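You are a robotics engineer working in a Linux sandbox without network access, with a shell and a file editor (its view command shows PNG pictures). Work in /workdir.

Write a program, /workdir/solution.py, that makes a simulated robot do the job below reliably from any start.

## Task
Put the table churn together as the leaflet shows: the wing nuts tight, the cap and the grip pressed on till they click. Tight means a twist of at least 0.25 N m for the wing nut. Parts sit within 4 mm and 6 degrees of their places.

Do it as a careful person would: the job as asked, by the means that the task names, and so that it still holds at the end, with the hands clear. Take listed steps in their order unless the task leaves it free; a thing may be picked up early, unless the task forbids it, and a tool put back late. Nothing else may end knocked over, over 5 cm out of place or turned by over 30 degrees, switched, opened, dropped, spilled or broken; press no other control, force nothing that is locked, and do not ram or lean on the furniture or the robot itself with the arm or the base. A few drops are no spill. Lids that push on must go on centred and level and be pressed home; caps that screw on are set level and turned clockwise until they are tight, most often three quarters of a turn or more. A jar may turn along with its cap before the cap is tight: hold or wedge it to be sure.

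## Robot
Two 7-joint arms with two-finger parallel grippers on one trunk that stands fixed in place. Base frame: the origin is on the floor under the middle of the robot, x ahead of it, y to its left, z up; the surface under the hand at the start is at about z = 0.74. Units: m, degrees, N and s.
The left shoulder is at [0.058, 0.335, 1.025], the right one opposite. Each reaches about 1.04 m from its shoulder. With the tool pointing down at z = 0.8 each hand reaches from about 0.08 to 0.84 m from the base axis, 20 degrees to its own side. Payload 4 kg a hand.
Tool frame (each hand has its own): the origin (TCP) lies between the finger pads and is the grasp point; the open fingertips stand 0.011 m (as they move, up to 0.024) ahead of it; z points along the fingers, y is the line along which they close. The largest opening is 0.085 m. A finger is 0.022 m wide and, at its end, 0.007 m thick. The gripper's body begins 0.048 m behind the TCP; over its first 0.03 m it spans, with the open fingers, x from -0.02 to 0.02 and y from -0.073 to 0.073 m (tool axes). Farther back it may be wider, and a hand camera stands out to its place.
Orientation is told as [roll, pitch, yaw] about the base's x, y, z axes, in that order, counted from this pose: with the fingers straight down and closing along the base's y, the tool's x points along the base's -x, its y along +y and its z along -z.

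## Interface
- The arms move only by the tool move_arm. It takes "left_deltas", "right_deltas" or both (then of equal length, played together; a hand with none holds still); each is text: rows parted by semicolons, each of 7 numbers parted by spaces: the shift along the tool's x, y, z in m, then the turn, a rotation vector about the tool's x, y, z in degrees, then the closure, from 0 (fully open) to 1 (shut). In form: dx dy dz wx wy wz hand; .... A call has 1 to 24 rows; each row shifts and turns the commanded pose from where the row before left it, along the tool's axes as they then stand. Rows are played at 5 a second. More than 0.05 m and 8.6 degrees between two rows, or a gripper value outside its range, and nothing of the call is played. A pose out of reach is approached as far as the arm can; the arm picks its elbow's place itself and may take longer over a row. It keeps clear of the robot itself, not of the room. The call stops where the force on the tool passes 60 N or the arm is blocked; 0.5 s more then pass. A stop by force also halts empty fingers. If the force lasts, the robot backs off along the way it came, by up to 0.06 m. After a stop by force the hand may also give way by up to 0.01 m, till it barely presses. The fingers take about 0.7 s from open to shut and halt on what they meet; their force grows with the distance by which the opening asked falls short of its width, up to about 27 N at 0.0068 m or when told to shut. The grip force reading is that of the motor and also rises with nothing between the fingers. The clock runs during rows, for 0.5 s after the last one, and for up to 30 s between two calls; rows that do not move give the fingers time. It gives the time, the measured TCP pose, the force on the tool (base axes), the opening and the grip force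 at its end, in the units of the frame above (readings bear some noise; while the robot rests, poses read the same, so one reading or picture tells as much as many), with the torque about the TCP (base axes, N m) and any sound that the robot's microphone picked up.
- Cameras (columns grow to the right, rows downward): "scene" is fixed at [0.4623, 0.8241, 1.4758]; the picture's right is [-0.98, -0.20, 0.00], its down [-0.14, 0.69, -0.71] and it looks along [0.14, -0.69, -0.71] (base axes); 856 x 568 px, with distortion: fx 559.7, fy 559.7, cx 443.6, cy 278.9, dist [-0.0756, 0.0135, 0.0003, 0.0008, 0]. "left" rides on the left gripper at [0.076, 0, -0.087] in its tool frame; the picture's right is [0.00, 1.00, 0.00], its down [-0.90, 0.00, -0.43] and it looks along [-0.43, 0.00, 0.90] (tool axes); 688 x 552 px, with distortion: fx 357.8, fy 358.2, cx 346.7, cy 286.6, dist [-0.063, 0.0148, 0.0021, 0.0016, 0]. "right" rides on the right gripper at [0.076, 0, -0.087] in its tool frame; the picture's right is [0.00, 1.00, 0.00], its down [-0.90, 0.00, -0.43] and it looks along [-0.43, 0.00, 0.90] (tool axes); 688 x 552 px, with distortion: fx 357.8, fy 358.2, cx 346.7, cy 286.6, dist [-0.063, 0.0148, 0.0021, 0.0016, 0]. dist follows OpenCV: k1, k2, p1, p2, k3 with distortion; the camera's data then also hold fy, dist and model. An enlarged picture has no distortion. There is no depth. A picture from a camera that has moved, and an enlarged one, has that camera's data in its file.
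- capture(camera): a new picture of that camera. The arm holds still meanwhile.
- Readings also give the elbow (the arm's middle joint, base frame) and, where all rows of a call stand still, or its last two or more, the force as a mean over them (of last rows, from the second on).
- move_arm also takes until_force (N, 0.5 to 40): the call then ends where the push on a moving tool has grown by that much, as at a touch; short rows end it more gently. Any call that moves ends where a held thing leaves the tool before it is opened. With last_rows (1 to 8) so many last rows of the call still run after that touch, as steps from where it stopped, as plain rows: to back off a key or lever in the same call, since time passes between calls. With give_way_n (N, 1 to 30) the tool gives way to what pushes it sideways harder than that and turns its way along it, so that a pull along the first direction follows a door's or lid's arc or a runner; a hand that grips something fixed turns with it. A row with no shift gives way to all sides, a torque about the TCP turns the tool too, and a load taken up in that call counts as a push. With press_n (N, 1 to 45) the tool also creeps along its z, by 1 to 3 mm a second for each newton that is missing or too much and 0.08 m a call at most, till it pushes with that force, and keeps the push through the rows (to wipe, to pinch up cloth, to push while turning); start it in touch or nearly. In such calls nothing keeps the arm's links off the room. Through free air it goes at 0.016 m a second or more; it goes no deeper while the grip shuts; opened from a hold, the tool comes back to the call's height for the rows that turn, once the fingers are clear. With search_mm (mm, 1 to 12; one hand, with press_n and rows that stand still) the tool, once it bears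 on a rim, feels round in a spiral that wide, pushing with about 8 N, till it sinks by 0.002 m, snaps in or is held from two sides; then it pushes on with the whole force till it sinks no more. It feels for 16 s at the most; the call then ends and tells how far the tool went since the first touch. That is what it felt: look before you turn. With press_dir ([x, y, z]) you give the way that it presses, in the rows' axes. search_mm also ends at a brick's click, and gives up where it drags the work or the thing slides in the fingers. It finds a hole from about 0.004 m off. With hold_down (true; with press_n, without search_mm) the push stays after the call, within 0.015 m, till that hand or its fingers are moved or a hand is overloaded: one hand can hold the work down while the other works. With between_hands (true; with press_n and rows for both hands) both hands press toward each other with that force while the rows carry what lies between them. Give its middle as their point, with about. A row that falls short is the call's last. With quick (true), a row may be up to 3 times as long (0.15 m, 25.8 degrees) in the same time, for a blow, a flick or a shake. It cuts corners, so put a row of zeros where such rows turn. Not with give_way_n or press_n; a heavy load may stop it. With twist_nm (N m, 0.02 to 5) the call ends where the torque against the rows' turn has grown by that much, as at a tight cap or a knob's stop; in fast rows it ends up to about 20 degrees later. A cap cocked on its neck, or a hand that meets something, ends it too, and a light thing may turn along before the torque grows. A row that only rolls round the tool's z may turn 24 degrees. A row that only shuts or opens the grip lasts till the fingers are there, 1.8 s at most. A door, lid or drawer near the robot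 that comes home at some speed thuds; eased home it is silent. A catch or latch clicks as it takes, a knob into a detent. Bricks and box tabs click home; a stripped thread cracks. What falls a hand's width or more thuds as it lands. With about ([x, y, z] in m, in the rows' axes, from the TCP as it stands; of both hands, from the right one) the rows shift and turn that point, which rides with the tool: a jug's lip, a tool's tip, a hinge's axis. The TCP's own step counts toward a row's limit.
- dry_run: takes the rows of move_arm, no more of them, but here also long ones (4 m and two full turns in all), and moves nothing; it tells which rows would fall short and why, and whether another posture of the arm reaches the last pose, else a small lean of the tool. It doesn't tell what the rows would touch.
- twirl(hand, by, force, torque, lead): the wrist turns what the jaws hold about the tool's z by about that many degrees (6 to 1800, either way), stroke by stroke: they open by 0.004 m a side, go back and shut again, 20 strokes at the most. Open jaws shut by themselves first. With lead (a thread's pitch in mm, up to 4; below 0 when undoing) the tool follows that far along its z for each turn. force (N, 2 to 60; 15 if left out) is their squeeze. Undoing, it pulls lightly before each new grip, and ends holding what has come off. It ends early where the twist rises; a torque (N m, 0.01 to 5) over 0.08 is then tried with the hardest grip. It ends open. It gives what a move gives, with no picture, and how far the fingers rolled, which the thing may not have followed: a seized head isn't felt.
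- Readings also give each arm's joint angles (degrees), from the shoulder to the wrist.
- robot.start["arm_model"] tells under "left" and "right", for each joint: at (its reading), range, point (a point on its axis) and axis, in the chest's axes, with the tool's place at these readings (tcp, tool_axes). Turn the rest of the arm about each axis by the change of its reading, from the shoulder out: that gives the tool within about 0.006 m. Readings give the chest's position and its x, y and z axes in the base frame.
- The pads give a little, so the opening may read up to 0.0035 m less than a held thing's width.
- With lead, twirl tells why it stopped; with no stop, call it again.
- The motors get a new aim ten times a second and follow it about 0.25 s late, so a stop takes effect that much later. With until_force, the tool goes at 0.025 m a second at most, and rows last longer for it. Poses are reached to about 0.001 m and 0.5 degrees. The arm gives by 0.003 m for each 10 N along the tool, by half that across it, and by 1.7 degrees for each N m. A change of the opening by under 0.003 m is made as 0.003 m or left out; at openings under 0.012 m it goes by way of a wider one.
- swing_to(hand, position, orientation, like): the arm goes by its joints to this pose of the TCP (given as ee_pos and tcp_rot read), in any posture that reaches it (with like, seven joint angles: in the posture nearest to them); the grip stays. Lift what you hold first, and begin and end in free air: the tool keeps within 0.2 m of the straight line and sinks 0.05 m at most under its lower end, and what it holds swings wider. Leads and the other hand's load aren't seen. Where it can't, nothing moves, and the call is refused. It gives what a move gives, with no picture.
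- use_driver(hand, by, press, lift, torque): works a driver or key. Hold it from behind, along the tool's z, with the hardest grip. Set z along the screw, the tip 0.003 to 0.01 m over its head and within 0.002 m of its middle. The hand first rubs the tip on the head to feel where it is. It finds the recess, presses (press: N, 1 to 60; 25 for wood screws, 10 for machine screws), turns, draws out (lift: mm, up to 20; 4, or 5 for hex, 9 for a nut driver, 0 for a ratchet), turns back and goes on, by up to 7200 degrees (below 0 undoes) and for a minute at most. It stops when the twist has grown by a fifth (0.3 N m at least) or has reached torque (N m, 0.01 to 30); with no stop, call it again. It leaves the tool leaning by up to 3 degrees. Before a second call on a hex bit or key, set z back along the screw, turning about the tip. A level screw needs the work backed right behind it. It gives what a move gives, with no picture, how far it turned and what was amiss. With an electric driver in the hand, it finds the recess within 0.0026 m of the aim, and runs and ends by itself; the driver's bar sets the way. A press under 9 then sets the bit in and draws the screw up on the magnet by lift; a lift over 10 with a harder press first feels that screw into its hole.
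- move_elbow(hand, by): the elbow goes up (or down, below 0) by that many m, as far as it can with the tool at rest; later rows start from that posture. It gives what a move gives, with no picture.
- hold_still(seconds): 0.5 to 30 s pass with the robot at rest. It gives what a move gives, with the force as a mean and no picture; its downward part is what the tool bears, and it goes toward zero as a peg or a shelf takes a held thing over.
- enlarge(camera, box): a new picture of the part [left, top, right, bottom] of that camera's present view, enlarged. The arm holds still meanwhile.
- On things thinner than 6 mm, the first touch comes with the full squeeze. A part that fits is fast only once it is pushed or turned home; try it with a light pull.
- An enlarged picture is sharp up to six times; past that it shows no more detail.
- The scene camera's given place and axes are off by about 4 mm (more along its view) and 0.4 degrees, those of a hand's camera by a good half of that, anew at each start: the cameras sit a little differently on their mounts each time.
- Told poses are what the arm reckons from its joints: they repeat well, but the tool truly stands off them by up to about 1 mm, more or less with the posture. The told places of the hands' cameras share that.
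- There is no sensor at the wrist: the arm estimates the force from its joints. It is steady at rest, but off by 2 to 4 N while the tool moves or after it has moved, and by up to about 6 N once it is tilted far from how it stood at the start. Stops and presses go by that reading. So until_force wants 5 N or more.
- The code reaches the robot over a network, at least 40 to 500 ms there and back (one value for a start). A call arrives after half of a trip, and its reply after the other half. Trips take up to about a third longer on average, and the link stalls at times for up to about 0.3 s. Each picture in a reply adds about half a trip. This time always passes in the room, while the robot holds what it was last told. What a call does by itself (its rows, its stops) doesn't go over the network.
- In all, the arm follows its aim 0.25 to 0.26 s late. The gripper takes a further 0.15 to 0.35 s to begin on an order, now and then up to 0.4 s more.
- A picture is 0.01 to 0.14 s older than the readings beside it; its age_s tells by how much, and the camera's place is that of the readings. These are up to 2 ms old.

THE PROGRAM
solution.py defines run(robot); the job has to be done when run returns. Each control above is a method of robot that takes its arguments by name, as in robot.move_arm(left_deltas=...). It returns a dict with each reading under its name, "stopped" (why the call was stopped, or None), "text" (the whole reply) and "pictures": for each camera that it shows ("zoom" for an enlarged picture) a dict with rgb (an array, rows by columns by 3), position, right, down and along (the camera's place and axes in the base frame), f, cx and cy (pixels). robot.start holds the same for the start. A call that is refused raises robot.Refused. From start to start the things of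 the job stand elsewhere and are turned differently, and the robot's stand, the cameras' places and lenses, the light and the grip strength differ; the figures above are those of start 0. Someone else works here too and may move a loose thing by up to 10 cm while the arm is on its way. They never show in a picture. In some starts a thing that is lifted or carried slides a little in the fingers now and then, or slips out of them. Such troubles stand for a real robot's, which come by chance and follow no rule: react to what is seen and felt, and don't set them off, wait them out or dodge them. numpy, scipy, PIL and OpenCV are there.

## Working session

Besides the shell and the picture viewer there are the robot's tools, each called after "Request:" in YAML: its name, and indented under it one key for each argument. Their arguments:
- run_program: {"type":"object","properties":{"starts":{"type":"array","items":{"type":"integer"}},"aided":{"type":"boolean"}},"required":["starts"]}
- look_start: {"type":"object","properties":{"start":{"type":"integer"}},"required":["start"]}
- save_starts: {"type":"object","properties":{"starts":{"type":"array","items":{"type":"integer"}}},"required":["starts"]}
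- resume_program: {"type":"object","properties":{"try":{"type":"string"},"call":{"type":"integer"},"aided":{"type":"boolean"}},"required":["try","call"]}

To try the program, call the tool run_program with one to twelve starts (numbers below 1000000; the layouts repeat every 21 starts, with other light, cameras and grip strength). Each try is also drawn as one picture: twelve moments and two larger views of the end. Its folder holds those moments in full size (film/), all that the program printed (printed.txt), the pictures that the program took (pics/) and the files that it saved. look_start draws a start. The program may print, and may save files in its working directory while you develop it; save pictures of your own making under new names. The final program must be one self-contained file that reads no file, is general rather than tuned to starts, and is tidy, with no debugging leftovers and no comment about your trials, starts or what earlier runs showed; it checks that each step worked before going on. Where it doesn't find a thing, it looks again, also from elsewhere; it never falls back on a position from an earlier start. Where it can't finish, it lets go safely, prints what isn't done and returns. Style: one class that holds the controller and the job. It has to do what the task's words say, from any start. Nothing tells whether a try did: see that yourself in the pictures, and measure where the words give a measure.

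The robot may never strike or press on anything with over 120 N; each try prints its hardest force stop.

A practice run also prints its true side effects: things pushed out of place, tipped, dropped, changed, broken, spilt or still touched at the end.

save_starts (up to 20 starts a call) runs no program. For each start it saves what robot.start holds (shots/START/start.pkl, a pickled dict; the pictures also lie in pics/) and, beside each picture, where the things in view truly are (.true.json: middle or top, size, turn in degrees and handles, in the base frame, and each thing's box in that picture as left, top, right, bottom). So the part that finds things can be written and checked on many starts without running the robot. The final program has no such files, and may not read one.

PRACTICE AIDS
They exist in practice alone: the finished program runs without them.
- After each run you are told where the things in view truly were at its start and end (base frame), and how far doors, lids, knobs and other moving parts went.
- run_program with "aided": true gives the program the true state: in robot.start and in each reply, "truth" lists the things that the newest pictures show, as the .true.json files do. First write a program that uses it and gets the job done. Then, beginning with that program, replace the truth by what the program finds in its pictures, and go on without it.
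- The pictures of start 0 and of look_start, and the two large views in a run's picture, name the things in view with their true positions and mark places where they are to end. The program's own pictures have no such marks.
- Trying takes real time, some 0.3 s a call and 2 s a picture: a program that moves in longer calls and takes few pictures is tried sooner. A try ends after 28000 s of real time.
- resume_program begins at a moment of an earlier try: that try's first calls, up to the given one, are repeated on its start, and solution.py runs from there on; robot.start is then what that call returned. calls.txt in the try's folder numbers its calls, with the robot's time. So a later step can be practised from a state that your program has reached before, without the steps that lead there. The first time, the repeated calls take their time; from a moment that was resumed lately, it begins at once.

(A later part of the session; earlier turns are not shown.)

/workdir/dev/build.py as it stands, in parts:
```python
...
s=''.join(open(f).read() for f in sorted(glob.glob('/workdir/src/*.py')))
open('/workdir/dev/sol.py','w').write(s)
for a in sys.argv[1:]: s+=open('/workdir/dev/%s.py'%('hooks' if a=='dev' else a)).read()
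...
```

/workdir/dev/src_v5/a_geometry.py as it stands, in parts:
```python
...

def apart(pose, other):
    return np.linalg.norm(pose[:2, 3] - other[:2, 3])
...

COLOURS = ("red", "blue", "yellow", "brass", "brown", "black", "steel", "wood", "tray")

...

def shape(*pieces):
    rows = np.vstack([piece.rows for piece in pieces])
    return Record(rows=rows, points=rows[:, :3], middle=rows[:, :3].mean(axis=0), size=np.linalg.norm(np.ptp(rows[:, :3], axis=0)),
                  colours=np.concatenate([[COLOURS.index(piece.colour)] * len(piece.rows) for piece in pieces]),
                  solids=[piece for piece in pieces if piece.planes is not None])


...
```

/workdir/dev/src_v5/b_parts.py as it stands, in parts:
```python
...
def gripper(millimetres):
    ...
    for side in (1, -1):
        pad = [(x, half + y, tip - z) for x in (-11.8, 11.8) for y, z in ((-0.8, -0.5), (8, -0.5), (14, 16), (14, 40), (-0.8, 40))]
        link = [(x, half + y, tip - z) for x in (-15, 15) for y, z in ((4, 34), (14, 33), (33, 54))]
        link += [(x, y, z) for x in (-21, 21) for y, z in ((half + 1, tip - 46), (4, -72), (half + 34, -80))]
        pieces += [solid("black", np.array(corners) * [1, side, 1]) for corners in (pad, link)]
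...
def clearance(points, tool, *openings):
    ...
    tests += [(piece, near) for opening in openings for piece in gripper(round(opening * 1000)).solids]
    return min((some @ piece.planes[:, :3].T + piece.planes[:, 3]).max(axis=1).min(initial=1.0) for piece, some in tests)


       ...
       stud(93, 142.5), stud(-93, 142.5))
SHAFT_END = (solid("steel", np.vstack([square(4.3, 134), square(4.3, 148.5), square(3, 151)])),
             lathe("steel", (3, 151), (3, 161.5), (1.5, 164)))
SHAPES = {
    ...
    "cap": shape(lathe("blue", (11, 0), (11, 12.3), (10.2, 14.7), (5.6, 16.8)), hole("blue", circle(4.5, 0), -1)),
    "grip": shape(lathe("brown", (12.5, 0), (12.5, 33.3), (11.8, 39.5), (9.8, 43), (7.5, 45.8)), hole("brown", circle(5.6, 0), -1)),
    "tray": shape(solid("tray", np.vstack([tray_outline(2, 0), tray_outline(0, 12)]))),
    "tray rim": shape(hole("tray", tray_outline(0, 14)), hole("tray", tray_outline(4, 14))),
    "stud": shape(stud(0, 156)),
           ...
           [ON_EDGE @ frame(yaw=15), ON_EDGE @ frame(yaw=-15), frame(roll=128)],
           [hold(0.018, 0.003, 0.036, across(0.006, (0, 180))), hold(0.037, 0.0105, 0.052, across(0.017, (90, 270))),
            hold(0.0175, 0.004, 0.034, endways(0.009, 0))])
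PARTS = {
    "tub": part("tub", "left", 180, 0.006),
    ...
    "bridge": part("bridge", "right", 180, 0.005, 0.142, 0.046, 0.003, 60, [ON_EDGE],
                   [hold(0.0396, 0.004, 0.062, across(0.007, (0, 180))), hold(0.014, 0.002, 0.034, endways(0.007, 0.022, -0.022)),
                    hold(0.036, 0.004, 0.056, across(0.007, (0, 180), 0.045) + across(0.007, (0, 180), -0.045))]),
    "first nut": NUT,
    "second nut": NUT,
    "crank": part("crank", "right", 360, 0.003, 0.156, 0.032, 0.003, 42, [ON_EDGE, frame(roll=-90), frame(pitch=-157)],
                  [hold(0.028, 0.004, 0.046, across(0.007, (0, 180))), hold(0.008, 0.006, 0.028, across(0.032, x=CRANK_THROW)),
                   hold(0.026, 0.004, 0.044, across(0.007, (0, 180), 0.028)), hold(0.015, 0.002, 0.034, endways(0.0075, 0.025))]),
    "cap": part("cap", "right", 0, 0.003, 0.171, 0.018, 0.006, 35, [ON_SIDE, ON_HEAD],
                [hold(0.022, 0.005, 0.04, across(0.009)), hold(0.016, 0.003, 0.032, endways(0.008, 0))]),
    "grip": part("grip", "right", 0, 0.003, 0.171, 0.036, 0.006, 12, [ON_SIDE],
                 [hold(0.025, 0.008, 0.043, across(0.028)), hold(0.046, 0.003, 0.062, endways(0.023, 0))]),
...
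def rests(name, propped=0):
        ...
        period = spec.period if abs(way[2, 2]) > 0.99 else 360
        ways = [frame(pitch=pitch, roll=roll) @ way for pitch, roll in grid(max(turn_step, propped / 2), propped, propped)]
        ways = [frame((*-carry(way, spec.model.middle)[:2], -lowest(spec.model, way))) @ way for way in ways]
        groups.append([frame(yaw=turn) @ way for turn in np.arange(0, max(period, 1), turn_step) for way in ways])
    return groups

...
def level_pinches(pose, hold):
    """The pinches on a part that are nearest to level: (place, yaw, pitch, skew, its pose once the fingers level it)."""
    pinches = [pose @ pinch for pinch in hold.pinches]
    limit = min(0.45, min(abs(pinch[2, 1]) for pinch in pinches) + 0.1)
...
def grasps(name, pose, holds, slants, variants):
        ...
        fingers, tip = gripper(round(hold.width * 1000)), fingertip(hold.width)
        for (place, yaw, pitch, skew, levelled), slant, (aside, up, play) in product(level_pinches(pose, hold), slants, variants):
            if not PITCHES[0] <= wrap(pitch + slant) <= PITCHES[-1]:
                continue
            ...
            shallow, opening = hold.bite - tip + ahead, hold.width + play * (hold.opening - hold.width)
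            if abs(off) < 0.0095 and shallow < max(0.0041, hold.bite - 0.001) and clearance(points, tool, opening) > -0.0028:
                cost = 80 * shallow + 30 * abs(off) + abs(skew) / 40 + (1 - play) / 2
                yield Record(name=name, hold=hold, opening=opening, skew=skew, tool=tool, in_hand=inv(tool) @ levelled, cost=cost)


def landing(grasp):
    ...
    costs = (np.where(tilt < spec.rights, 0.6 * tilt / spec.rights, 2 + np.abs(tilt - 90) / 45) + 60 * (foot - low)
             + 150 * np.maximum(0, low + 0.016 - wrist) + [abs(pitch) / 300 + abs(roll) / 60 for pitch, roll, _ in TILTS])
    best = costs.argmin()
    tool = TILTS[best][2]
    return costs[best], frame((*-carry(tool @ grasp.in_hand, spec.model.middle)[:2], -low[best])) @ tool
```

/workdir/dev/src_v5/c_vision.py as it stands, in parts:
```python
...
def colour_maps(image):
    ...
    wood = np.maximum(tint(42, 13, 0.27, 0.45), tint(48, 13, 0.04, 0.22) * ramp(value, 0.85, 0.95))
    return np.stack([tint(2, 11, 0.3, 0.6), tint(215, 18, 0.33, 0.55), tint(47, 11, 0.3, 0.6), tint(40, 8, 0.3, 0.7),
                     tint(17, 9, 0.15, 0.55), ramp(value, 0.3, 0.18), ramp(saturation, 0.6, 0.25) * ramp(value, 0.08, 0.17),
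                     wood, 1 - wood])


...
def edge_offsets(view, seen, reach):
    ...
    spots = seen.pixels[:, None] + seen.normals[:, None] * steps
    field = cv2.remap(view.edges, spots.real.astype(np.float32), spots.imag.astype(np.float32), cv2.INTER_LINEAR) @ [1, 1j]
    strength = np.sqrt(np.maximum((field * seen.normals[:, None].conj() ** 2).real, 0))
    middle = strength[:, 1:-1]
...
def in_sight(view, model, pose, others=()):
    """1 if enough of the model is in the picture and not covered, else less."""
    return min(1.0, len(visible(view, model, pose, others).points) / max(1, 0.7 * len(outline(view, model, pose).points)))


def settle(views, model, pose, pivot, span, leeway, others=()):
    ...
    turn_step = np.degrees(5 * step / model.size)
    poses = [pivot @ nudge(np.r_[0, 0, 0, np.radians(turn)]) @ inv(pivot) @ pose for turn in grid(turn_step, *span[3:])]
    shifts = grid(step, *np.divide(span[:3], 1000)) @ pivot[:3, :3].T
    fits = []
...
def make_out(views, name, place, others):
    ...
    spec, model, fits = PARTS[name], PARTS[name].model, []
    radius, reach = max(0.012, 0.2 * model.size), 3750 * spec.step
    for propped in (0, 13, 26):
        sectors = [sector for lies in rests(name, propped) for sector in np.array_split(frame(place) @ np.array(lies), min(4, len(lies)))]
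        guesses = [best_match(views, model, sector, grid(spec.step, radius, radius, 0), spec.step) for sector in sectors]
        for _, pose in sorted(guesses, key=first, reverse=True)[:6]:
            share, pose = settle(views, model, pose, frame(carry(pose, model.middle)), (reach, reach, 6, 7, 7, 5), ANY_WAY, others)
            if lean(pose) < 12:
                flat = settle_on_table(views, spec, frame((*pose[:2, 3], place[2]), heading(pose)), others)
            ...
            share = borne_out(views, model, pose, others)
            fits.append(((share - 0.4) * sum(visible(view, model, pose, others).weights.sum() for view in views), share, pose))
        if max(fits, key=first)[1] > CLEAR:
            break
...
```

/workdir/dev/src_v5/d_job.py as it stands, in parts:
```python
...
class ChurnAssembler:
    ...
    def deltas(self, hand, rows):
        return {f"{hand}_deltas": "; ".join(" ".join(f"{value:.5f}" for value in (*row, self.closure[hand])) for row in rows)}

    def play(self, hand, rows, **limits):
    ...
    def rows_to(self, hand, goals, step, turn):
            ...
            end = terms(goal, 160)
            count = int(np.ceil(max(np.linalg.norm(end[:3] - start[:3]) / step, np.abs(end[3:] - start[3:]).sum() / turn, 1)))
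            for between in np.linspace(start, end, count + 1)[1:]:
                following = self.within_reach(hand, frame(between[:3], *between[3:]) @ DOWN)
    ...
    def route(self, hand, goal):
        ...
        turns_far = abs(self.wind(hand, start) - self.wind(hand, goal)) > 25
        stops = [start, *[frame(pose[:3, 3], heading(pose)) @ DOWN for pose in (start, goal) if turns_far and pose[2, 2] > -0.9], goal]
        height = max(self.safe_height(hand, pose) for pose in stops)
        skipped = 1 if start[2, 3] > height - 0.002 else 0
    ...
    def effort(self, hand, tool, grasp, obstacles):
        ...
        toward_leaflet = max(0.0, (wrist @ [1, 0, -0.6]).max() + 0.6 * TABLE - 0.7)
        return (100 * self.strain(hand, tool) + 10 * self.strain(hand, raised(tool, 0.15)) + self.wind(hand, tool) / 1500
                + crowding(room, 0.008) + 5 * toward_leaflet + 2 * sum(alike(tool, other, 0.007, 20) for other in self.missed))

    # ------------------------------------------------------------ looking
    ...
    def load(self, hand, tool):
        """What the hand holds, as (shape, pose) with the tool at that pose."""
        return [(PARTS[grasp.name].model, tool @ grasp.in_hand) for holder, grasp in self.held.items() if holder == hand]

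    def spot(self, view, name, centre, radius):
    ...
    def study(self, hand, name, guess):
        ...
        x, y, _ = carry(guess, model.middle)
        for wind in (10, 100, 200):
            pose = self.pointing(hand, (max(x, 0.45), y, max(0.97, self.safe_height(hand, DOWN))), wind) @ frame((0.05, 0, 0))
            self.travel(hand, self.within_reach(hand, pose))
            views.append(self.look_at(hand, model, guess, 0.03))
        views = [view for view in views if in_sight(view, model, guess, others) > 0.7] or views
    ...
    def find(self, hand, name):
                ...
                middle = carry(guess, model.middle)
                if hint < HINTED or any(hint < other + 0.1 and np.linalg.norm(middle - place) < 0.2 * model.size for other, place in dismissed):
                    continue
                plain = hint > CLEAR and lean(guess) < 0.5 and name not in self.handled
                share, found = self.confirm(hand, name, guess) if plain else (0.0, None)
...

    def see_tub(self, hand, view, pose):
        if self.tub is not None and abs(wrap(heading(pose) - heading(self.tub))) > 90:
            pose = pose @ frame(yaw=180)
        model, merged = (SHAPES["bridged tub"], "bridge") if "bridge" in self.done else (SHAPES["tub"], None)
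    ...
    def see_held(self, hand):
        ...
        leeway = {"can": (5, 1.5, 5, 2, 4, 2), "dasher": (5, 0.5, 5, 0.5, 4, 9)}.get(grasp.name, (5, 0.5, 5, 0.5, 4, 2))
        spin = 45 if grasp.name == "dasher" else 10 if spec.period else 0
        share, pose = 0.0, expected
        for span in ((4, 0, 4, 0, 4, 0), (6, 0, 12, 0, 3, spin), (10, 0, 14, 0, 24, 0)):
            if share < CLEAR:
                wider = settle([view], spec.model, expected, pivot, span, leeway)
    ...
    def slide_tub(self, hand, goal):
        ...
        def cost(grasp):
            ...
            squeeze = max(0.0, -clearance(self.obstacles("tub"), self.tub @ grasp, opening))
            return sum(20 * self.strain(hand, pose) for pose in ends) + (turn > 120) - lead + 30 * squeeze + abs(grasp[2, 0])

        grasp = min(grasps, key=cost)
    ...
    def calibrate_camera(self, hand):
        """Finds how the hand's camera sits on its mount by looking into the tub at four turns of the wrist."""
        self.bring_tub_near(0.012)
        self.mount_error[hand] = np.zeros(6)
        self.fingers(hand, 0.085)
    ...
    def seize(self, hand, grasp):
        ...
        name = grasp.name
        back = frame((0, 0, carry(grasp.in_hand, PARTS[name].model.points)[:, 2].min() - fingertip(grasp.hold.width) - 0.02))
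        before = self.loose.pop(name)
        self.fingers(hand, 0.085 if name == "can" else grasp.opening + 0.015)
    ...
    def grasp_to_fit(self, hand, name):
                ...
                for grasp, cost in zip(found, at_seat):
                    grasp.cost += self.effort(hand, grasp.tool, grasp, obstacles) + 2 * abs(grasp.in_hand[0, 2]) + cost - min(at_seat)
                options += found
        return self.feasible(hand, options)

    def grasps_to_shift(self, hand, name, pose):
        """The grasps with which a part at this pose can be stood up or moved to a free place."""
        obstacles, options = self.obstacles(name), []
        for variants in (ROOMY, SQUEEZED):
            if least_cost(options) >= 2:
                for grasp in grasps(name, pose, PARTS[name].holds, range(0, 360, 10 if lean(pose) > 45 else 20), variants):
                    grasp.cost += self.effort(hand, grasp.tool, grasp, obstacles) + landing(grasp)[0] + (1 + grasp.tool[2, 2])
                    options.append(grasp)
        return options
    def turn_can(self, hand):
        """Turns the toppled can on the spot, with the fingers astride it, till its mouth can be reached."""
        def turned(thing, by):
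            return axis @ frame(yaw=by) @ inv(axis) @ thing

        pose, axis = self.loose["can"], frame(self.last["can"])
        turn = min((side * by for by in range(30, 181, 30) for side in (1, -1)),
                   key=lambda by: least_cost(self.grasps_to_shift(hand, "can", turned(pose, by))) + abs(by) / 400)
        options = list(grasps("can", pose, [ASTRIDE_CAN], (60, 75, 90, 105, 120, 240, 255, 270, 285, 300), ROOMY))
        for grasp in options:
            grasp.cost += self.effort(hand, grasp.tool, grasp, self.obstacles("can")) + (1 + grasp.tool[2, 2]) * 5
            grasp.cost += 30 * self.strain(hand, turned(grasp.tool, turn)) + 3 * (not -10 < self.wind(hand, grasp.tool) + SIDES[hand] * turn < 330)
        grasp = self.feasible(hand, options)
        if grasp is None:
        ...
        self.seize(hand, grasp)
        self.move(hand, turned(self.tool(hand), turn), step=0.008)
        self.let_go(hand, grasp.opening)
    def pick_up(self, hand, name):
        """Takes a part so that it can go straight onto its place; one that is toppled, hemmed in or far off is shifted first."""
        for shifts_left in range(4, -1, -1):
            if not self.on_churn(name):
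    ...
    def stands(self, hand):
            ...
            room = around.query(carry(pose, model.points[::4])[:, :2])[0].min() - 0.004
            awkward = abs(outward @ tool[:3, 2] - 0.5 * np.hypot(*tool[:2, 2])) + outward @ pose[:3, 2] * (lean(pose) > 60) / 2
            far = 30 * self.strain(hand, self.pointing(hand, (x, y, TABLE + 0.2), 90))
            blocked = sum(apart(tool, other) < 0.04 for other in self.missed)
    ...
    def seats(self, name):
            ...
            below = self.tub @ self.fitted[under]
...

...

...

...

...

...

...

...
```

```bash
cd /workdir && cat > /tmp/e2.py <<'EOF'
import sys; sys.path.insert(0,'/workdir/dev')
from ed import sub
sub('/workdir/src/a_geometry.py',[
('''"black", "steel", "wood", "tray")''','''"black", "steel", "mirror", "wood", "tray")'''),
('''def shape(*pieces):
    rows = np.vstack([piece.rows for piece in pieces])
    return Record(rows=rows, points=rows[:, :3], middle=rows[:, :3].mean(axis=0), size=np.linalg.norm(np.ptp(rows[:, :3], axis=0)),
''','''def shape(*pieces):
    """The edge model of a thing that is made of these pieces."""
    rows = np.vstack([piece.rows for piece in pieces])
    points = rows[:, :3]
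    return Record(rows=rows, points=points, middle=points.mean(axis=0), size=np.linalg.norm(np.ptp(points, axis=0)),
'''),
])
sub('/workdir/src/b_parts.py',[
('''        pad = [(x, half + y, tip - z) for x in (-11.8, 11.8) for y, z in ((-0.8, -0.5), (8, -0.5), (14, 16), (14, 40), (-0.8, 40))]
''','''        pad = [(x, half + y, tip - z) for x in (-11.8, 11.8)
               for y, z in ((-0.8, -0.5), (8, -0.5), (14, 16), (14, 40), (-0.8, 40))]
'''),
('''    return min((some @ piece.planes[:, :3].T + piece.planes[:, 3]).max(axis=1).min(initial=1.0) for piece, some in tests)
''','''    gaps = (some @ piece.planes[:, :3].T + piece.planes[:, 3] for piece, some in tests)
    return min(gap.max(axis=1).min(initial=1.0) for gap in gaps)
'''),
('''SHAFT_END = (solid("steel", np.vstack([square(4.3, 134), square(4.3, 148.5), square(3, 151)])),
             lathe("steel", (3, 151), (3, 161.5), (1.5, 164)))''','''SHAFT_END = (solid("mirror", np.vstack([square(4.3, 134), square(4.3, 148.5), square(3, 151)])),
             lathe("mirror", (3, 151), (3, 161.5), (1.5, 164)))'''),
('''    "grip": shape(lathe("brown", (12.5, 0), (12.5, 33.3), (11.8, 39.5), (9.8, 43), (7.5, 45.8)), hole("brown", circle(5.6, 0), -1)),
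''','''    "grip": shape(lathe("brown", (12.5, 0), (12.5, 33.3), (11.8, 39.5), (9.8, 43), (7.5, 45.8)),
                  hole("brown", circle(5.6, 0), -1)),
'''),
('''                   [hold(0.0396, 0.004, 0.062, across(0.007, (0, 180))), hold(0.014, 0.002, 0.034, endways(0.007, 0.022, -0.022)),
''','''                   [hold(0.0396, 0.004, 0.062, across(0.007, (0, 180))),
                    hold(0.014, 0.002, 0.034, endways(0.007, 0.022, -0.022)),
'''),
('''                  [hold(0.028, 0.004, 0.046, across(0.007, (0, 180))), hold(0.008, 0.006, 0.028, across(0.032, x=CRANK_THROW)),
                   hold(0.026, 0.004, 0.044, across(0.007, (0, 180), 0.028)), hold(0.015, 0.002, 0.034, endways(0.0075, 0.025))]),
''','''                  [hold(0.028, 0.004, 0.046, across(0.007, (0, 180))),
                   hold(0.008, 0.006, 0.028, across(0.032, x=CRANK_THROW)),
                   hold(0.026, 0.004, 0.044, across(0.007, (0, 180), 0.028)),
                   hold(0.015, 0.002, 0.034, endways(0.0075, 0.025))]),
'''),
('''           [hold(0.018, 0.003, 0.036, across(0.006, (0, 180))), hold(0.037, 0.0105, 0.052, across(0.017, (90, 270))),
''','''           [hold(0.018, 0.003, 0.036, across(0.006, (0, 180))),
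            hold(0.037, 0.0105, 0.052, across(0.017, (90, 270))),
'''),
('''        ways = [frame(pitch=pitch, roll=roll) @ way for pitch, roll in grid(max(turn_step, propped / 2), propped, propped)]
        ways = [frame((*-carry(way, spec.model.middle)[:2], -lowest(spec.model, way))) @ way for way in ways]
        groups.append([frame(yaw=turn) @ way for turn in np.arange(0, max(period, 1), turn_step) for way in ways])
''','''        tilts = grid(max(turn_step, propped / 2), propped, propped)
        lies = [frame(pitch=pitch, roll=roll) @ way for pitch, roll in tilts]
        lies = [frame((*-carry(lie, spec.model.middle)[:2], -lowest(spec.model, lie))) @ lie for lie in lies]
        groups.append([frame(yaw=turn) @ lie for turn in np.arange(0, max(period, 1), turn_step) for lie in lies])
'''),
('''    """The pinches on a part that are nearest to level: (place, yaw, pitch, skew, its pose once the fingers level it)."""
''','''    """The pinches that are nearest to level: (place, yaw, pitch, skew, the part's pose once the fingers level it)."""
'''),
('''        for (place, yaw, pitch, skew, levelled), slant, (aside, up, play) in product(level_pinches(pose, hold), slants, variants):
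            if not''','''        for pinch, slant, (aside, up, play) in product(level_pinches(pose, hold), slants, variants):
            place, yaw, pitch, skew, levelled = pinch
            if not'''),
('''            if abs(off) < 0.0095 and shallow < max(0.0041, hold.bite - 0.001) and clearance(points, tool, opening) > -0.0028:
                cost = 80 * shallow + 30 * abs(off) + abs(skew) / 40 + (1 - play) / 2
                yield Record(name=name, hold=hold, opening=opening, skew=skew, tool=tool, in_hand=inv(tool) @ levelled, cost=cost)
''','''            on_pads = abs(off) < 0.0095 and shallow < max(0.0041, hold.bite - 0.001)
            if on_pads and clearance(points, tool, opening) > -0.0028:
                yield Record(name=name, hold=hold, opening=opening, skew=skew, tool=tool, in_hand=inv(tool) @ levelled,
                             cost=80 * shallow + 30 * abs(off) + abs(skew) / 40 + (1 - play) / 2)
'''),
('''             + 150 * np.maximum(0, low + 0.016 - wrist) + [abs(pitch) / 300 + abs(roll) / 60 for pitch, roll, _ in TILTS])
''','''             + 150 * np.maximum(0, low + 0.016 - wrist)
             + [abs(pitch) / 300 + abs(roll) / 60 for pitch, roll, _ in TILTS])
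'''),
])
sub('/workdir/src/c_vision.py',[
('''    return np.stack([tint(2, 11, 0.3, 0.6), tint(215, 18, 0.33, 0.55), tint(47, 11, 0.3, 0.6), tint(40, 8, 0.3, 0.7),
                     tint(17, 9, 0.15, 0.55), ramp(value, 0.3, 0.18), ramp(saturation, 0.6, 0.25) * ramp(value, 0.08, 0.17),
                     wood, 1 - wood])
''','''    lit = ramp(value, 0.08, 0.17)
    maps = {"red": tint(2, 11, 0.3, 0.6), "blue": tint(215, 18, 0.33, 0.55), "yellow": tint(47, 11, 0.3, 0.6),
            "brass": tint(40, 8, 0.3, 0.7), "brown": tint(17, 9, 0.15, 0.55), "black": ramp(value, 0.3, 0.18),
            "steel": ramp(saturation, 0.6, 0.25) * lit, "mirror": ramp(saturation, 0.8, 0.5) * lit,
            "wood": wood, "tray": 1 - wood}
    return np.stack([maps[colour] for colour in COLOURS])
'''),
('''    field = cv2.remap(view.edges, spots.real.astype(np.float32), spots.imag.astype(np.float32), cv2.INTER_LINEAR) @ [1, 1j]
''','''    field = cv2.remap(view.edges, np.float32(spots.real), np.float32(spots.imag), cv2.INTER_LINEAR) @ [1, 1j]
'''),
('''    poses = [pivot @ nudge(np.r_[0, 0, 0, np.radians(turn)]) @ inv(pivot) @ pose for turn in grid(turn_step, *span[3:])]
''','''    poses = [pivot @ nudge(np.r_[0, 0, 0, turn]) @ inv(pivot) @ pose for turn in np.radians(grid(turn_step, *span[3:]))]
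'''),
('''    return min(1.0, len(visible(view, model, pose, others).points) / max(1, 0.7 * len(outline(view, model, pose).points)))
''','''    whole = len(outline(view, model, pose).points)
    return min(1.0, len(visible(view, model, pose, others).points) / max(1, 0.7 * whole))
'''),
('''        sectors = [sector for lies in rests(name, propped) for sector in np.array_split(frame(place) @ np.array(lies), min(4, len(lies)))]
        guesses = [best_match(views, model, sector, grid(spec.step, radius, radius, 0), spec.step) for sector in sectors]
        for _, pose in sorted(guesses, key=first, reverse=True)[:6]:
            share, pose = settle(views, model, pose, frame(carry(pose, model.middle)), (reach, reach, 6, 7, 7, 5), ANY_WAY, others)
''','''        guesses = [best_match(views, model, sector, shifts, spec.step) for lies in rests(name, propped)
                   for sector in np.array_split(frame(place) @ np.array(lies), min(4, len(lies)))]
        for _, pose in sorted(guesses, key=first, reverse=True)[:6]:
            share, pose = settle(views, model, pose, frame(carry(pose, model.middle)), span, ANY_WAY, others)
'''),
('''    radius, reach = max(0.012, 0.2 * model.size), 3750 * spec.step
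''','''    radius, reach = max(0.012, 0.2 * model.size), 3750 * spec.step
    shifts, span = grid(spec.step, radius, radius, 0), (reach, reach, 6, 7, 7, 5)
'''),
('''            fits.append(((share - 0.4) * sum(visible(view, model, pose, others).weights.sum() for view in views), share, pose))
''','''            length = sum(visible(view, model, pose, others).weights.sum() for view in views)
            fits.append(((share - 0.4) * length, share, pose))
'''),
])
sub('/workdir/src/d_job.py',[
('''        return {f"{hand}_deltas": "; ".join(" ".join(f"{value:.5f}" for value in (*row, self.closure[hand])) for row in rows)}
''','''        lines = (" ".join(f"{value:.5f}" for value in (*row, self.closure[hand])) for row in rows)
        return {f"{hand}_deltas": "; ".join(lines)}
'''),
('''            count = int(np.ceil(max(np.linalg.norm(end[:3] - start[:3]) / step, np.abs(end[3:] - start[3:]).sum() / turn, 1)))
''','''            way = end - start
            count = int(np.ceil(max(np.linalg.norm(way[:3]) / step, np.abs(way[3:]).sum() / turn, 1)))
'''),
('''        stops = [start, *[frame(pose[:3, 3], heading(pose)) @ DOWN for pose in (start, goal) if turns_far and pose[2, 2] > -0.9], goal]
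''','''        tilted = [pose for pose in (start, goal) if turns_far and pose[2, 2] > -0.9]
        stops = [start, *[frame(pose[:3, 3], heading(pose)) @ DOWN for pose in tilted], goal]
'''),
('''        return (100 * self.strain(hand, tool) + 10 * self.strain(hand, raised(tool, 0.15)) + self.wind(hand, tool) / 1500
                + crowding(room, 0.008) + 5 * toward_leaflet + 2 * sum(alike(tool, other, 0.007, 20) for other in self.missed))
''','''        failures = sum(alike(tool, other, 0.007, 20) for other in self.missed)
        return (100 * self.strain(hand, tool) + 10 * self.strain(hand, raised(tool, 0.15))
                + self.wind(hand, tool) / 1500 + crowding(room, 0.008) + 5 * toward_leaflet + 2 * failures)
'''),
('''        return [(PARTS[grasp.name].model, tool @ grasp.in_hand) for holder, grasp in self.held.items() if holder == hand]
''','''        grasp = self.held.get(hand)
        return [] if grasp is None else [(PARTS[grasp.name].model, tool @ grasp.in_hand)]
'''),
('''        for wind in (10, 100, 200):
            pose = self.pointing(hand, (max(x, 0.45), y, max(0.97, self.safe_height(hand, DOWN))), wind) @ frame((0.05, 0, 0))
            self.travel(hand, self.within_reach(hand, pose))
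''','''        over = (max(x, 0.45), y, max(0.97, self.safe_height(hand, DOWN)))
        for wind in (10, 100, 200):
            self.travel(hand, self.within_reach(hand, self.pointing(hand, over, wind) @ frame((0.05, 0, 0))))
'''),
('''                if hint < HINTED or any(hint < other + 0.1 and np.linalg.norm(middle - place) < 0.2 * model.size for other, place in dismissed):
                    continue
''','''                known = [other for other, place in dismissed if np.linalg.norm(middle - place) < 0.2 * model.size]
                if hint < HINTED or any(hint < other + 0.1 for other in known):
                    continue
'''),
('''    def see_tub(self, hand, view, pose):
''','''    def see_tub(self, hand, view, pose):
        """Takes the tub's pose from a view, if that shows it near this pose."""
'''),
('''        for span in ((4, 0, 4, 0, 4, 0), (6, 0, 12, 0, 3, spin), (10, 0, 14, 0, 24, 0)):
''','''        for span in ((4, 0, 4, 0, 4, 0), (1, 0, 12, 0, 0, 0), (1, 0, 1, 0, 12, 0), (6, 0, 12, 0, 3, spin),
                     (10, 0, 14, 0, 24, 0)):
'''),
('''            return sum(20 * self.strain(hand, pose) for pose in ends) + (turn > 120) - lead + 30 * squeeze + abs(grasp[2, 0])
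''','''            strain = sum(self.strain(hand, pose) for pose in ends)
            return 20 * strain + (turn > 120) - lead + 30 * squeeze + abs(grasp[2, 0])
'''),
('''        back = frame((0, 0, carry(grasp.in_hand, PARTS[name].model.points)[:, 2].min() - fingertip(grasp.hold.width) - 0.02))
''','''        back = frame((0, 0, lowest(PARTS[name].model, grasp.in_hand) - fingertip(grasp.hold.width) - 0.02))
'''),
('''                    grasp.cost += self.effort(hand, grasp.tool, grasp, obstacles) + 2 * abs(grasp.in_hand[0, 2]) + cost - min(at_seat)
''','''                    grasp.cost += self.effort(hand, grasp.tool, grasp, obstacles) + 2 * abs(grasp.in_hand[0, 2])
                    grasp.cost += cost - min(at_seat)
'''),
('''        obstacles, options = self.obstacles(name), []
        for variants in (ROOMY, SQUEEZED):
            if least_cost(options) >= 2:
                for grasp in grasps(name, pose, PARTS[name].holds, range(0, 360, 10 if lean(pose) > 45 else 20), variants):
                    grasp.cost += self.effort(hand, grasp.tool, grasp, obstacles) + landing(grasp)[0] + (1 + grasp.tool[2, 2])
''','''        obstacles, options, slants = self.obstacles(name), [], range(0, 360, 10 if lean(pose) > 45 else 20)
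        for variants in (ROOMY, SQUEEZED):
            if least_cost(options) >= 2:
                for grasp in grasps(name, pose, PARTS[name].holds, slants, variants):
                    grasp.cost += self.effort(hand, grasp.tool, grasp, obstacles)
                    grasp.cost += landing(grasp)[0] + 1 + grasp.tool[2, 2]
'''),
('''            grasp.cost += 30 * self.strain(hand, turned(grasp.tool, turn)) + 3 * (not -10 < self.wind(hand, grasp.tool) + SIDES[hand] * turn < 330)
''','''            overwound = not -10 < self.wind(hand, grasp.tool) + SIDES[hand] * turn < 330
            grasp.cost += 30 * self.strain(hand, turned(grasp.tool, turn)) + 3 * overwound
'''),
('''        """Takes a part so that it can go straight onto its place; one that is toppled, hemmed in or far off is shifted first."""
''','''        """Takes a part so that it can go straight onto its place.

        One that is toppled, hemmed in or far off is first stood on a free place."""
'''),
('''            awkward = abs(outward @ tool[:3, 2] - 0.5 * np.hypot(*tool[:2, 2])) + outward @ pose[:3, 2] * (lean(pose) > 60) / 2
''','''            awkward = abs(outward @ tool[:3, 2] - 0.5 * np.hypot(*tool[:2, 2]))
            awkward += outward @ pose[:3, 2] / 2 if lean(pose) > 60 else 0
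'''),
('''            place[:2] = carry(below, {"can": (0, 0, 0.1), "dasher": (0, 0, 0.15), "crank": (CRANK_THROW, 0, 0.035)}[under])[:2]
            if name == "crank":
                yaw += wrap(heading(below) - yaw, 90)
        return [frame(place, yaw + turn) for turn in range(0, 360, {"dasher": 90, "bridge": 180, "crank": 180}.get(name, 15))]

    def seat_cost(self, hand, name, seat, in_hand):
''','''            top = {"can": (0, 0, 0.1), "dasher": (0, 0, 0.15), "crank": (CRANK_THROW, 0, 0.035)}[under]
            place[:2] = carry(below, top)[:2]
            if name == "crank":
                yaw += wrap(heading(below) - yaw, 90)
        step = {"dasher": 90, "bridge": 180, "crank": 180}.get(name, 15)
        return [frame(place, yaw + turn) for turn in range(0, 360, step)]

    def seat_cost(self, hand, name, seat, in_hand):
        """What speaks against fitting a part, held that way, at this one of its seats."""
'''),
('''        share, found = settle([self.look_at(hand, model, pose)], model, pose, pivot, span, (5, 5, 0.3, 0.1, 0.1, 9), others)
''','''        view = self.look_at(hand, model, pose)
        share, found = settle([view], model, pose, pivot, span, (5, 5, 0.3, 0.1, 0.1, 9), others)
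'''),
('''        self.fitted.pop(name, None)
        for _ in range(3):
            seat = min(self.seats(name), key=lambda other: self.seat_cost(hand, name, other, self.held[hand].in_hand))
            clear_view = [frame((0, 0, -0.02), side * 60) if name == "bridge" else frame((-0.025, side * 0.035, 0)) for side in (1, -1)]
            self.travel(hand, min((hover(seat) @ aside for aside in clear_view),
                                  key=lambda pose: np.linalg.norm(self.to_wrist(hand, pose)) + abs(self.wind(hand, pose) - 160) / 3000
                                  + self.strain(hand, pose)))
''','''        def stretch(pose):
            length = np.linalg.norm(self.to_wrist(hand, pose))
            return length + abs(self.wind(hand, pose) - 160) / 3000 + self.strain(hand, pose)

        self.fitted.pop(name, None)
        out_of_view = [frame((0, 0, -0.02), side * 60) if name == "bridge" else frame((-0.025, side * 0.035, 0))
                       for side in (1, -1)]
        for _ in range(3):
            seat = min(self.seats(name), key=lambda other: self.seat_cost(hand, name, other, self.held[hand].in_hand))
            self.travel(hand, min((hover(seat) @ aside for aside in out_of_view), key=stretch))
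'''),
('''    def inspect(self, hand, name, proud):
        """Looks whether a part sits on its place, at most that much too high; if not, it counts as loose again."""
        spec, model = PARTS[name], PARTS[name].model
''','''    def see_fitted(self, hand, name):
        """(support, pose) of a part that has been set onto the churn, from a look from above."""
        spec, model = PARTS[name], PARTS[name].model
'''),
('''        share, found = settle([view], model, pose, pivot, (4, 4, 1000 * proud, 0, 0, turn), ANY_WAY, others)
        if share < CLEAR:
            wide = settle([view], model, raised(pose, 0.012), raised(pivot, 0.012), (15, 15, 15, 10, 10, turn), ANY_WAY, others)
            share, found = wide if wide[0] > share + 0.05 else (share, found)
        seat = self.seats(name)[0]
        askew = lean(found) > 5 or name == "bridge" and abs(wrap(heading(found) - heading(seat), 180)) > 3
        if share > HINTED and apart(found, seat) < 0.004 and -0.003 < (found - seat)[2, 3] < proud and not askew:
''','''        near = settle([view], model, pose, pivot, (4, 4, 1000 * spec.proud, 0, 0, turn), ANY_WAY, others)
        if near[0] > CLEAR:
            return near
        span = (15, 15, 15, 10, 10, turn)
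        wide = settle([view], model, raised(pose, 0.012), raised(pivot, 0.012), span, ANY_WAY, others)
        return wide if wide[0] > near[0] + 0.05 else near

    def inspect(self, hand, name):
        """Looks whether a part sits on its place; if not, it counts as loose again."""
        share, found = self.see_fitted(hand, name)
        seat = self.seats(name)[0]
        on_seat = apart(found, seat) < 0.004 and -0.003 < (found - seat)[2, 3] < PARTS[name].proud
        askew = lean(found) > 5 or name == "bridge" and abs(wrap(heading(found) - heading(seat), 180)) > 3
        if share > HINTED and on_seat and not askew:
'''),
('''            if self.stroke(hand, np.median(idle) if len(idle) > 3 else 0.1):
                self.fitted[name] = frame((STUD_AT[name], 0, spec.seat), heading(self.tool(hand)) - heading(self.tub))
                self.let_go(hand, 0.05)
                return
''','''            if self.stroke(hand, np.median(idle) if len(idle) > 3 else 0.1):
                self.fitted[name] = frame((STUD_AT[name], 0, spec.seat), heading(self.tool(hand)) - heading(self.tub))
                self.let_go(hand, 0.05)
                return self.check_nut(hand, name)
'''),
('''            axis = frame((*start[:2, 3], max(seated, start[2, 3] - stroke * THREAD_PITCH / 2)), heading(self.tool(hand))) @ DOWN
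''','''            height = max(seated, start[2, 3] - stroke * THREAD_PITCH / 2)
            axis = frame((*start[:2, 3], height), heading(self.tool(hand))) @ DOWN
'''),
('''    def stroke(self, hand, idle):
''','''    def check_nut(self, hand, name):
        """Looks whether a nut that feels tight has come down onto the bridge."""
        share, found = self.see_fitted(hand, name)
        if share > CLEAR and (found - self.seats(name)[0])[2, 3] > 0.004:
            raise RuntimeError(f"the {name} is not down on the bridge")

    def stroke(self, hand, idle):
'''),
('''            if left < 2 or self.play(hand, [np.array([0, 0, THREAD_PITCH / 360, 0, 0, 1]) * left / count] * count, twist_nm=0.35):
                break
''','''            if left < 2 or self.play(hand, [per_degree * left / count] * count, twist_nm=0.35):
                break
'''),
('''        idle is the twist that the arm reads while the nut runs free."""
''','''        idle is the twist that the arm reads while the nut runs free."""
        per_degree = np.array([0, 0, THREAD_PITCH / 360, 0, 0, 1])
'''),
("self.inspect(hand, name, spec.proud)\n        if not in_place:","self.inspect(hand, name)\n        if not in_place:"),
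("if not self.inspect(hand, name, spec.proud):","if not self.inspect(hand, name):"),
('''        self.done.add(name)
        if name in STUD_AT:
            self.fingers(hand, 0.085)
            self.travel(hand, self.pointing(hand, (*self.tub[:2, 3], self.safe_height(hand, DOWN) + 0.04), 60))
            self.find_tub(hand)
''','''        self.done.add(name)
'''),
('''        if name in self.done:
            return
        self.bring_tub_near(0.012)
''','''        self.bring_tub_near(0.012)
'''),
('''        hand, usual = "right", PARTS["grip"].holds[0]
        self.bring_tub_near(0.012)
''','''        hand = "right"
        self.bring_tub_near(0.012)
'''),
('''            hub = frame(crank[:3, 3])
            height = PARTS["grip"].seat - PARTS["crank"].seat + hold_height("grip")
            start = self.pointing(hand, carry(hub @ frame(yaw=heading(crank)), (CRANK_THROW, 0, height)), 130)
            turn = min((wrap(heading(self.tub) + side - heading(crank)) for side in (90, -90)),
                       key=lambda by: np.linalg.norm(self.to_wrist(hand, hub @ frame(yaw=by) @ inv(hub) @ start)) + abs(by) / 500)
            self.fingers(hand, usual.opening)
            self.travel(hand, raised(start, 0.04), exact=True)
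            self.lower(hand, start)
            self.fingers(hand, 0)
            if self.pinches(hand, usual):
                play = np.copysign(CRANK_PLAY, turn)
                about = [float(value) for value in carry(inv(self.tool(hand)), hub[:3, 3]) * [1, 1, 0]]
                self.play(hand, [(0, 0, 0, 0, 0, -(turn + play) / 18)] * 18 + [np.zeros(6)] * 2 + [(0, 0, 0, 0, 0, play / 2)] * 2, about=about)
                self.swing_crank(hub @ frame(yaw=turn) @ inv(hub))
            self.let_go(hand, usual.opening)
        raise RuntimeError("the crank does not stand across the bridge")
''','''            self.turn_crank(hand, crank)
        raise RuntimeError("the crank does not stand across the bridge")

    def turn_crank(self, hand, crank):
        """Takes the crank by its grip and turns it the easier way round, with its play made up for."""
        usual, hub = PARTS["grip"].holds[0], crank[:3, 3]
        height = PARTS["grip"].seat - PARTS["crank"].seat + hold_height("grip")
        start = self.pointing(hand, carry(frame(hub, heading(crank)), (CRANK_THROW, 0, height)), 130)
        turn = min((wrap(heading(self.tub) + side - heading(crank)) for side in (90, -90)),
                   key=lambda by: np.linalg.norm(self.to_wrist(hand, spin(hub, by) @ start)) + abs(by) / 500)
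        self.fingers(hand, usual.opening)
        self.travel(hand, raised(start, 0.04), exact=True)
        self.lower(hand, start)
        self.fingers(hand, 0)
        if self.pinches(hand, usual):
            play = np.copysign(CRANK_PLAY, turn)
            turns = [-(turn + play) / 18] * 18 + [0, 0, play / 2, play / 2]
            about = [float(value) for value in carry(inv(self.tool(hand)), hub) * [1, 1, 0]]
            self.play(hand, [(0, 0, 0, 0, 0, by) for by in turns], about=about)
            self.swing_crank(spin(hub, turn))
        self.let_go(hand, usual.opening)
'''),
('''        view, pivot = self.look_at(hand, model, pose, 0.03), frame(pose[:3, 3])
        for turn in (12, 180):
            share, found = settle([view], model, pose, pivot, (3, 3, 0, 0, 0, turn), (3, 3, 1, 1, 1, 9), self.assembly("crank"))
''','''        view, pivot, others = self.look_at(hand, model, pose, 0.03), frame(pose[:3, 3]), self.assembly("crank")
        for turn in (12, 180):
            share, found = settle([view], model, pose, pivot, (3, 3, 0, 0, 0, turn), (3, 3, 1, 1, 1, 9), others)
'''),
('''        def turned(thing, by):
            return axis @ frame(yaw=by) @ inv(axis) @ thing

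        pose, axis = self.loose["can"], frame(self.last["can"])
        turn = min((side * by for by in range(30, 181, 30) for side in (1, -1)),
                   key=lambda by: least_cost(self.grasps_to_shift(hand, "can", turned(pose, by))) + abs(by) / 400)
''','''        pose, axis = self.loose["can"], self.last["can"]
        turn = min((side * by for by in range(30, 181, 30) for side in (1, -1)),
                   key=lambda by: least_cost(self.grasps_to_shift(hand, "can", spin(axis, by) @ pose)) + abs(by) / 400)
'''),
("self.strain(hand, turned(grasp.tool, turn))","self.strain(hand, spin(axis, turn) @ grasp.tool)"),
("self.move(hand, turned(self.tool(hand), turn), step=0.008)","self.move(hand, spin(axis, turn) @ self.tool(hand), step=0.008)"),
("aim = frame(goal[:3, 3] + [x * 0.0013, y * 0.0013, 0], turn * twist) @ frame(-goal[:3, 3]) @ goal","aim = frame((x * 0.0013, y * 0.0013, 0)) @ spin(goal[:3, 3], turn * twist) @ goal"),
('''        spin = 45 if grasp.name == "dasher" else 10 if spec.period else 0
''','''        turn = 45 if grasp.name == "dasher" else 10 if spec.period else 0
'''),
("(6, 0, 12, 0, 3, spin),","(6, 0, 12, 0, 3, turn),"),
('''    def run(self):
''','''    def run(self):
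        """Goes through the steps till one cannot be done, takes the hands clear and tells how far it got."""
'''),
])
sub('/workdir/src/a_geometry.py',[
('''def apart(pose, other):''','''def spin(place, degrees):
    """The turn about the vertical through a place."""
    return frame(place, degrees) @ inv(frame(place))


def apart(pose, other):'''),
])
EOF
python3 /tmp/e2.py && python3 dev/build.py dev && for f in src/*.py; do awk -v f=$f 'length>120{print f":"NR": "$0}' $f; done; grep -n "self.done" src/d_job.py
```

```text
23:        self.done = set()
362:        model, merged = (SHAPES["bridged tub"], "bridge") if "bridge" in self.done else (SHAPES["tub"], None)
863:        self.done.add(name)
```

Request:
run_program:
  starts: [111,112,113,114,115,116,117,118,119,120,121,122]
  aided: false

```text
start 111: the program ran to its end; ended at 967 s after 500 calls; force stops 0; side effects: none; picture: runs/030_start111/film.png
truly, at the start (base frame, m): churn tub middle [0.598, -0.034, 0.825], turned -150.0 degrees; cream can middle [0.65, 0.332, 0.796], turned -90.0 degrees; dasher middle [0.575, 0.236, 0.826], turned -70.0 degrees; can lid middle [0.505, 0.334, 0.757], turned -90.0 degrees; red bridge middle [0.554, -0.275, 0.751], turned 1.0 degrees; black crank middle [0.475, -0.372, 0.766], turned -81.0 degrees; wing nut middle [0.641, -0.343, 0.754], turned -19.0 degrees; wing nut middle [0.642, -0.409, 0.754], turned 11.0 degrees; shaft cap middle [0.556, -0.345, 0.752], turned -89.0 degrees; wooden grip middle [0.526, -0.39, 0.756], turned 170.0 degrees; crank tray middle [0.556, -0.345, 0.747], turned -89.0 degrees; leaflet middle [0.859, 0.001, 0.873], turned -90.0 degrees; cream can tray middle [0.58, 0.286, 0.747], turned -90.0 degrees
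truly, at the end (base frame, m): churn tub middle [0.557, -0.034, 0.825], turned -157.0 degrees; cream can middle [0.558, -0.035, 0.806], turned -66.0 degrees; dasher middle [0.557, -0.035, 0.84], turned 22.0 degrees; can lid middle [0.557, -0.035, 0.864], turned -66.0 degrees; red bridge middle [0.557, -0.034, 0.889], turned 23.0 degrees; black crank middle [0.567, -0.06, 0.918], turned -67.0 degrees; wing nut middle [0.643, 0.002, 0.906], turned -61.0 degrees; wing nut middle [0.471, -0.07, 0.906], turned 120.0 degrees; shaft cap middle [0.557, -0.036, 0.92], turned 57.0 degrees; wooden grip middle [0.579, -0.087, 0.934], turned -17.0 degrees; crank tray middle [0.556, -0.345, 0.747], turned -89.0 degrees; cream can tray middle [0.58, 0.286, 0.747], turned -90.0 degrees
-------------------------------------------------------------------------------------------------------------------------------------------------------------------------------------------------------------------------------------------------------------------------------------------------------------------------------------------------------------------------------------------------------------------------------------------------------------------------------------------------------------------------------------------------------------------------------------------------------------------------------------------------------------------------------------------------------------------------------------------------------------------------------------------------------------------------------------------------------------------------------------------------------------------------------------------------------------------------------------------------------------------------------------------------------------------------------------------------------------------------------------------------------------------------------------------------------------------------------------------------------------------------------------------------------------------------------------------------------------------------------------------------------------------------------------------------------------------------------------------------------------------------------------------------------------------------------------------------------------------------------------------------------------------------------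--------------------------------------------------------------------------------------------------------------------------------------------------------------------------------------------------------------------------------------------------------------------------------------------------------------------------------------------------------------------------------------------------------------------------------------------------------------------------------------------------------------------------------------------------------------------------------------------------------------------------------------------------------------------------------------------------------------------------------------------------------------------------------------------------------------------------------------------------------------------------------------------------------------------

start 112: the program ran to its end; ended at 1068 s after 575 calls; force stops 0; side effects: none; picture: runs/030_start112/film.png
truly, at the start (base frame, m): churn tub middle [0.674, 0.071, 0.825], turned -72.0 degrees; cream can middle [0.7, 0.42, 0.796], turned -89.0 degrees; dasher middle [0.626, 0.324, 0.826], turned -69.0 degrees; can lid middle [0.555, 0.422, 0.757], turned -89.0 degrees; red bridge middle [0.663, -0.161, 0.751], turned -4.0 degrees; black crank middle [0.544, -0.295, 0.766], turned 59.0 degrees; wing nut middle [0.743, -0.237, 0.754], turned -24.0 degrees; wing nut middle [0.738, -0.303, 0.754], turned 6.0 degrees; shaft cap middle [0.621, -0.287, 0.752], turned -19.0 degrees; wooden grip middle [0.568, -0.213, 0.756], turned -141.0 degrees; cream can tray middle [0.631, 0.375, 0.747], turned -89.0 degrees; crank tray middle [0.658, -0.231, 0.747], turned -94.0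 degrees
truly, at the end (base frame, m): churn tub middle [0.586, 0.034, 0.825], turned -64.0 degrees; cream can middle [0.586, 0.034, 0.806], turned 6.0 degrees; dasher middle [0.587, 0.034, 0.84], turned 25.0 degrees; can lid middle [0.587, 0.034, 0.864], turned -64.0 degrees; red bridge middle [0.585, 0.034, 0.889], turned -64.0 degrees; black crank middle [0.563, 0.023, 0.918], turned -154.0 degrees; wing nut middle [0.545, 0.118, 0.906], turned -28.0 degrees; wing nut middle [0.626, -0.05, 0.906], turned -46.0 degrees; shaft cap middle [0.587, 0.034, 0.92], turned 54.0 degrees; wooden grip middle [0.537, 0.01, 0.934], turned -51.0 degrees; cream can tray middle [0.631, 0.375, 0.747], turned -89.0 degrees; crank tray middle [0.658, -0.231, 0.747], turned -94.0 degrees
------------------------------------------------------------------------------------------------------------------------------------------------------------------------------------------------------------------------------------------------------------------------------------------------------------------------------------------------------------------------------------------------------------------------------------------------------------------------------------------------------------------------------------------------------------------------------------------------------------------------------------------------------------------------------------------------------------------------------------------------------------------------------------------------------------------------------------------------------------------------------------------------------------------------------------------------------------------------------------------------------------------------------------------------------------------------------------------------------------------------------------------------------------------------------------------------------------------------------------------------------------------------------------------------------------------------------------------------------------------------------------------------------------------------------------------------------------------------------------------------------------------------------------------------------------------------------------------------------------------------------------------------------------------------------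---------------------------------------------------------------------------------------------------------------------------------------------------------------------------------------------------------------------------------------------------------------------------------------------------------------------------------------------------------------------------------------------------------------------------------------------------------------------------------------------------------------------------------------------------------------------------------------------------------------------------------------------------------------------------------------------------------------------------------------------------------------------------------------------------------------------------------------------------------------------------------------------------------------------

start 113: the program ran to its end; ended at 898 s after 508 calls; force stops 0; side effects: none; picture: runs/030_start113/film.png
truly, at the start (base frame, m): churn tub middle [0.602, 0.129, 0.825], turned 116.0 degrees; cream can middle [0.625, 0.467, 0.796], turned -91.0 degrees; dasher middle [0.548, 0.374, 0.826], turned -71.0 degrees; can lid middle [0.48, 0.473, 0.757], turned -91.0 degrees; red bridge middle [0.53, -0.105, 0.751], turned 3.0 degrees; black crank middle [0.455, -0.216, 0.766], turned 16.0 degrees; wing nut middle [0.618, -0.171, 0.754], turned -17.0 degrees; wing nut middle [0.621, -0.237, 0.754], turned 13.0 degrees; shaft cap middle [0.546, -0.182, 0.752], turned 98.0 degrees; wooden grip middle [0.548, -0.237, 0.756], turned -2.0 degrees; crank tray middle [0.533, -0.175, 0.747], turned -87.0 degrees; cream can tray middle [0.554, 0.424, 0.747], turned -91.0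 degrees
truly, at the end (base frame, m): churn tub middle [0.535, 0.073, 0.825], turned 109.0 degrees; cream can middle [0.536, 0.073, 0.806], turned -14.0 degrees; dasher middle [0.536, 0.075, 0.84], turned -161.0 degrees; can lid middle [0.536, 0.074, 0.864], turned -103.0 degrees; red bridge middle [0.535, 0.074, 0.889], turned -71.0 degrees; black crank middle [0.512, 0.067, 0.918], turned -161.0 degrees; wing nut middle [0.505, 0.161, 0.906], turned -56.0 degrees; wing nut middle [0.565, -0.015, 0.906], turned 134.0 degrees; shaft cap middle [0.536, 0.075, 0.92], turned 27.0 degrees; wooden grip middle [0.484, 0.057, 0.934], turned 148.0 degrees; cream can tray middle [0.554, 0.424, 0.747], turned -91.0 degrees; crank tray middle [0.533, -0.175, 0.747], turned -87.0 degrees
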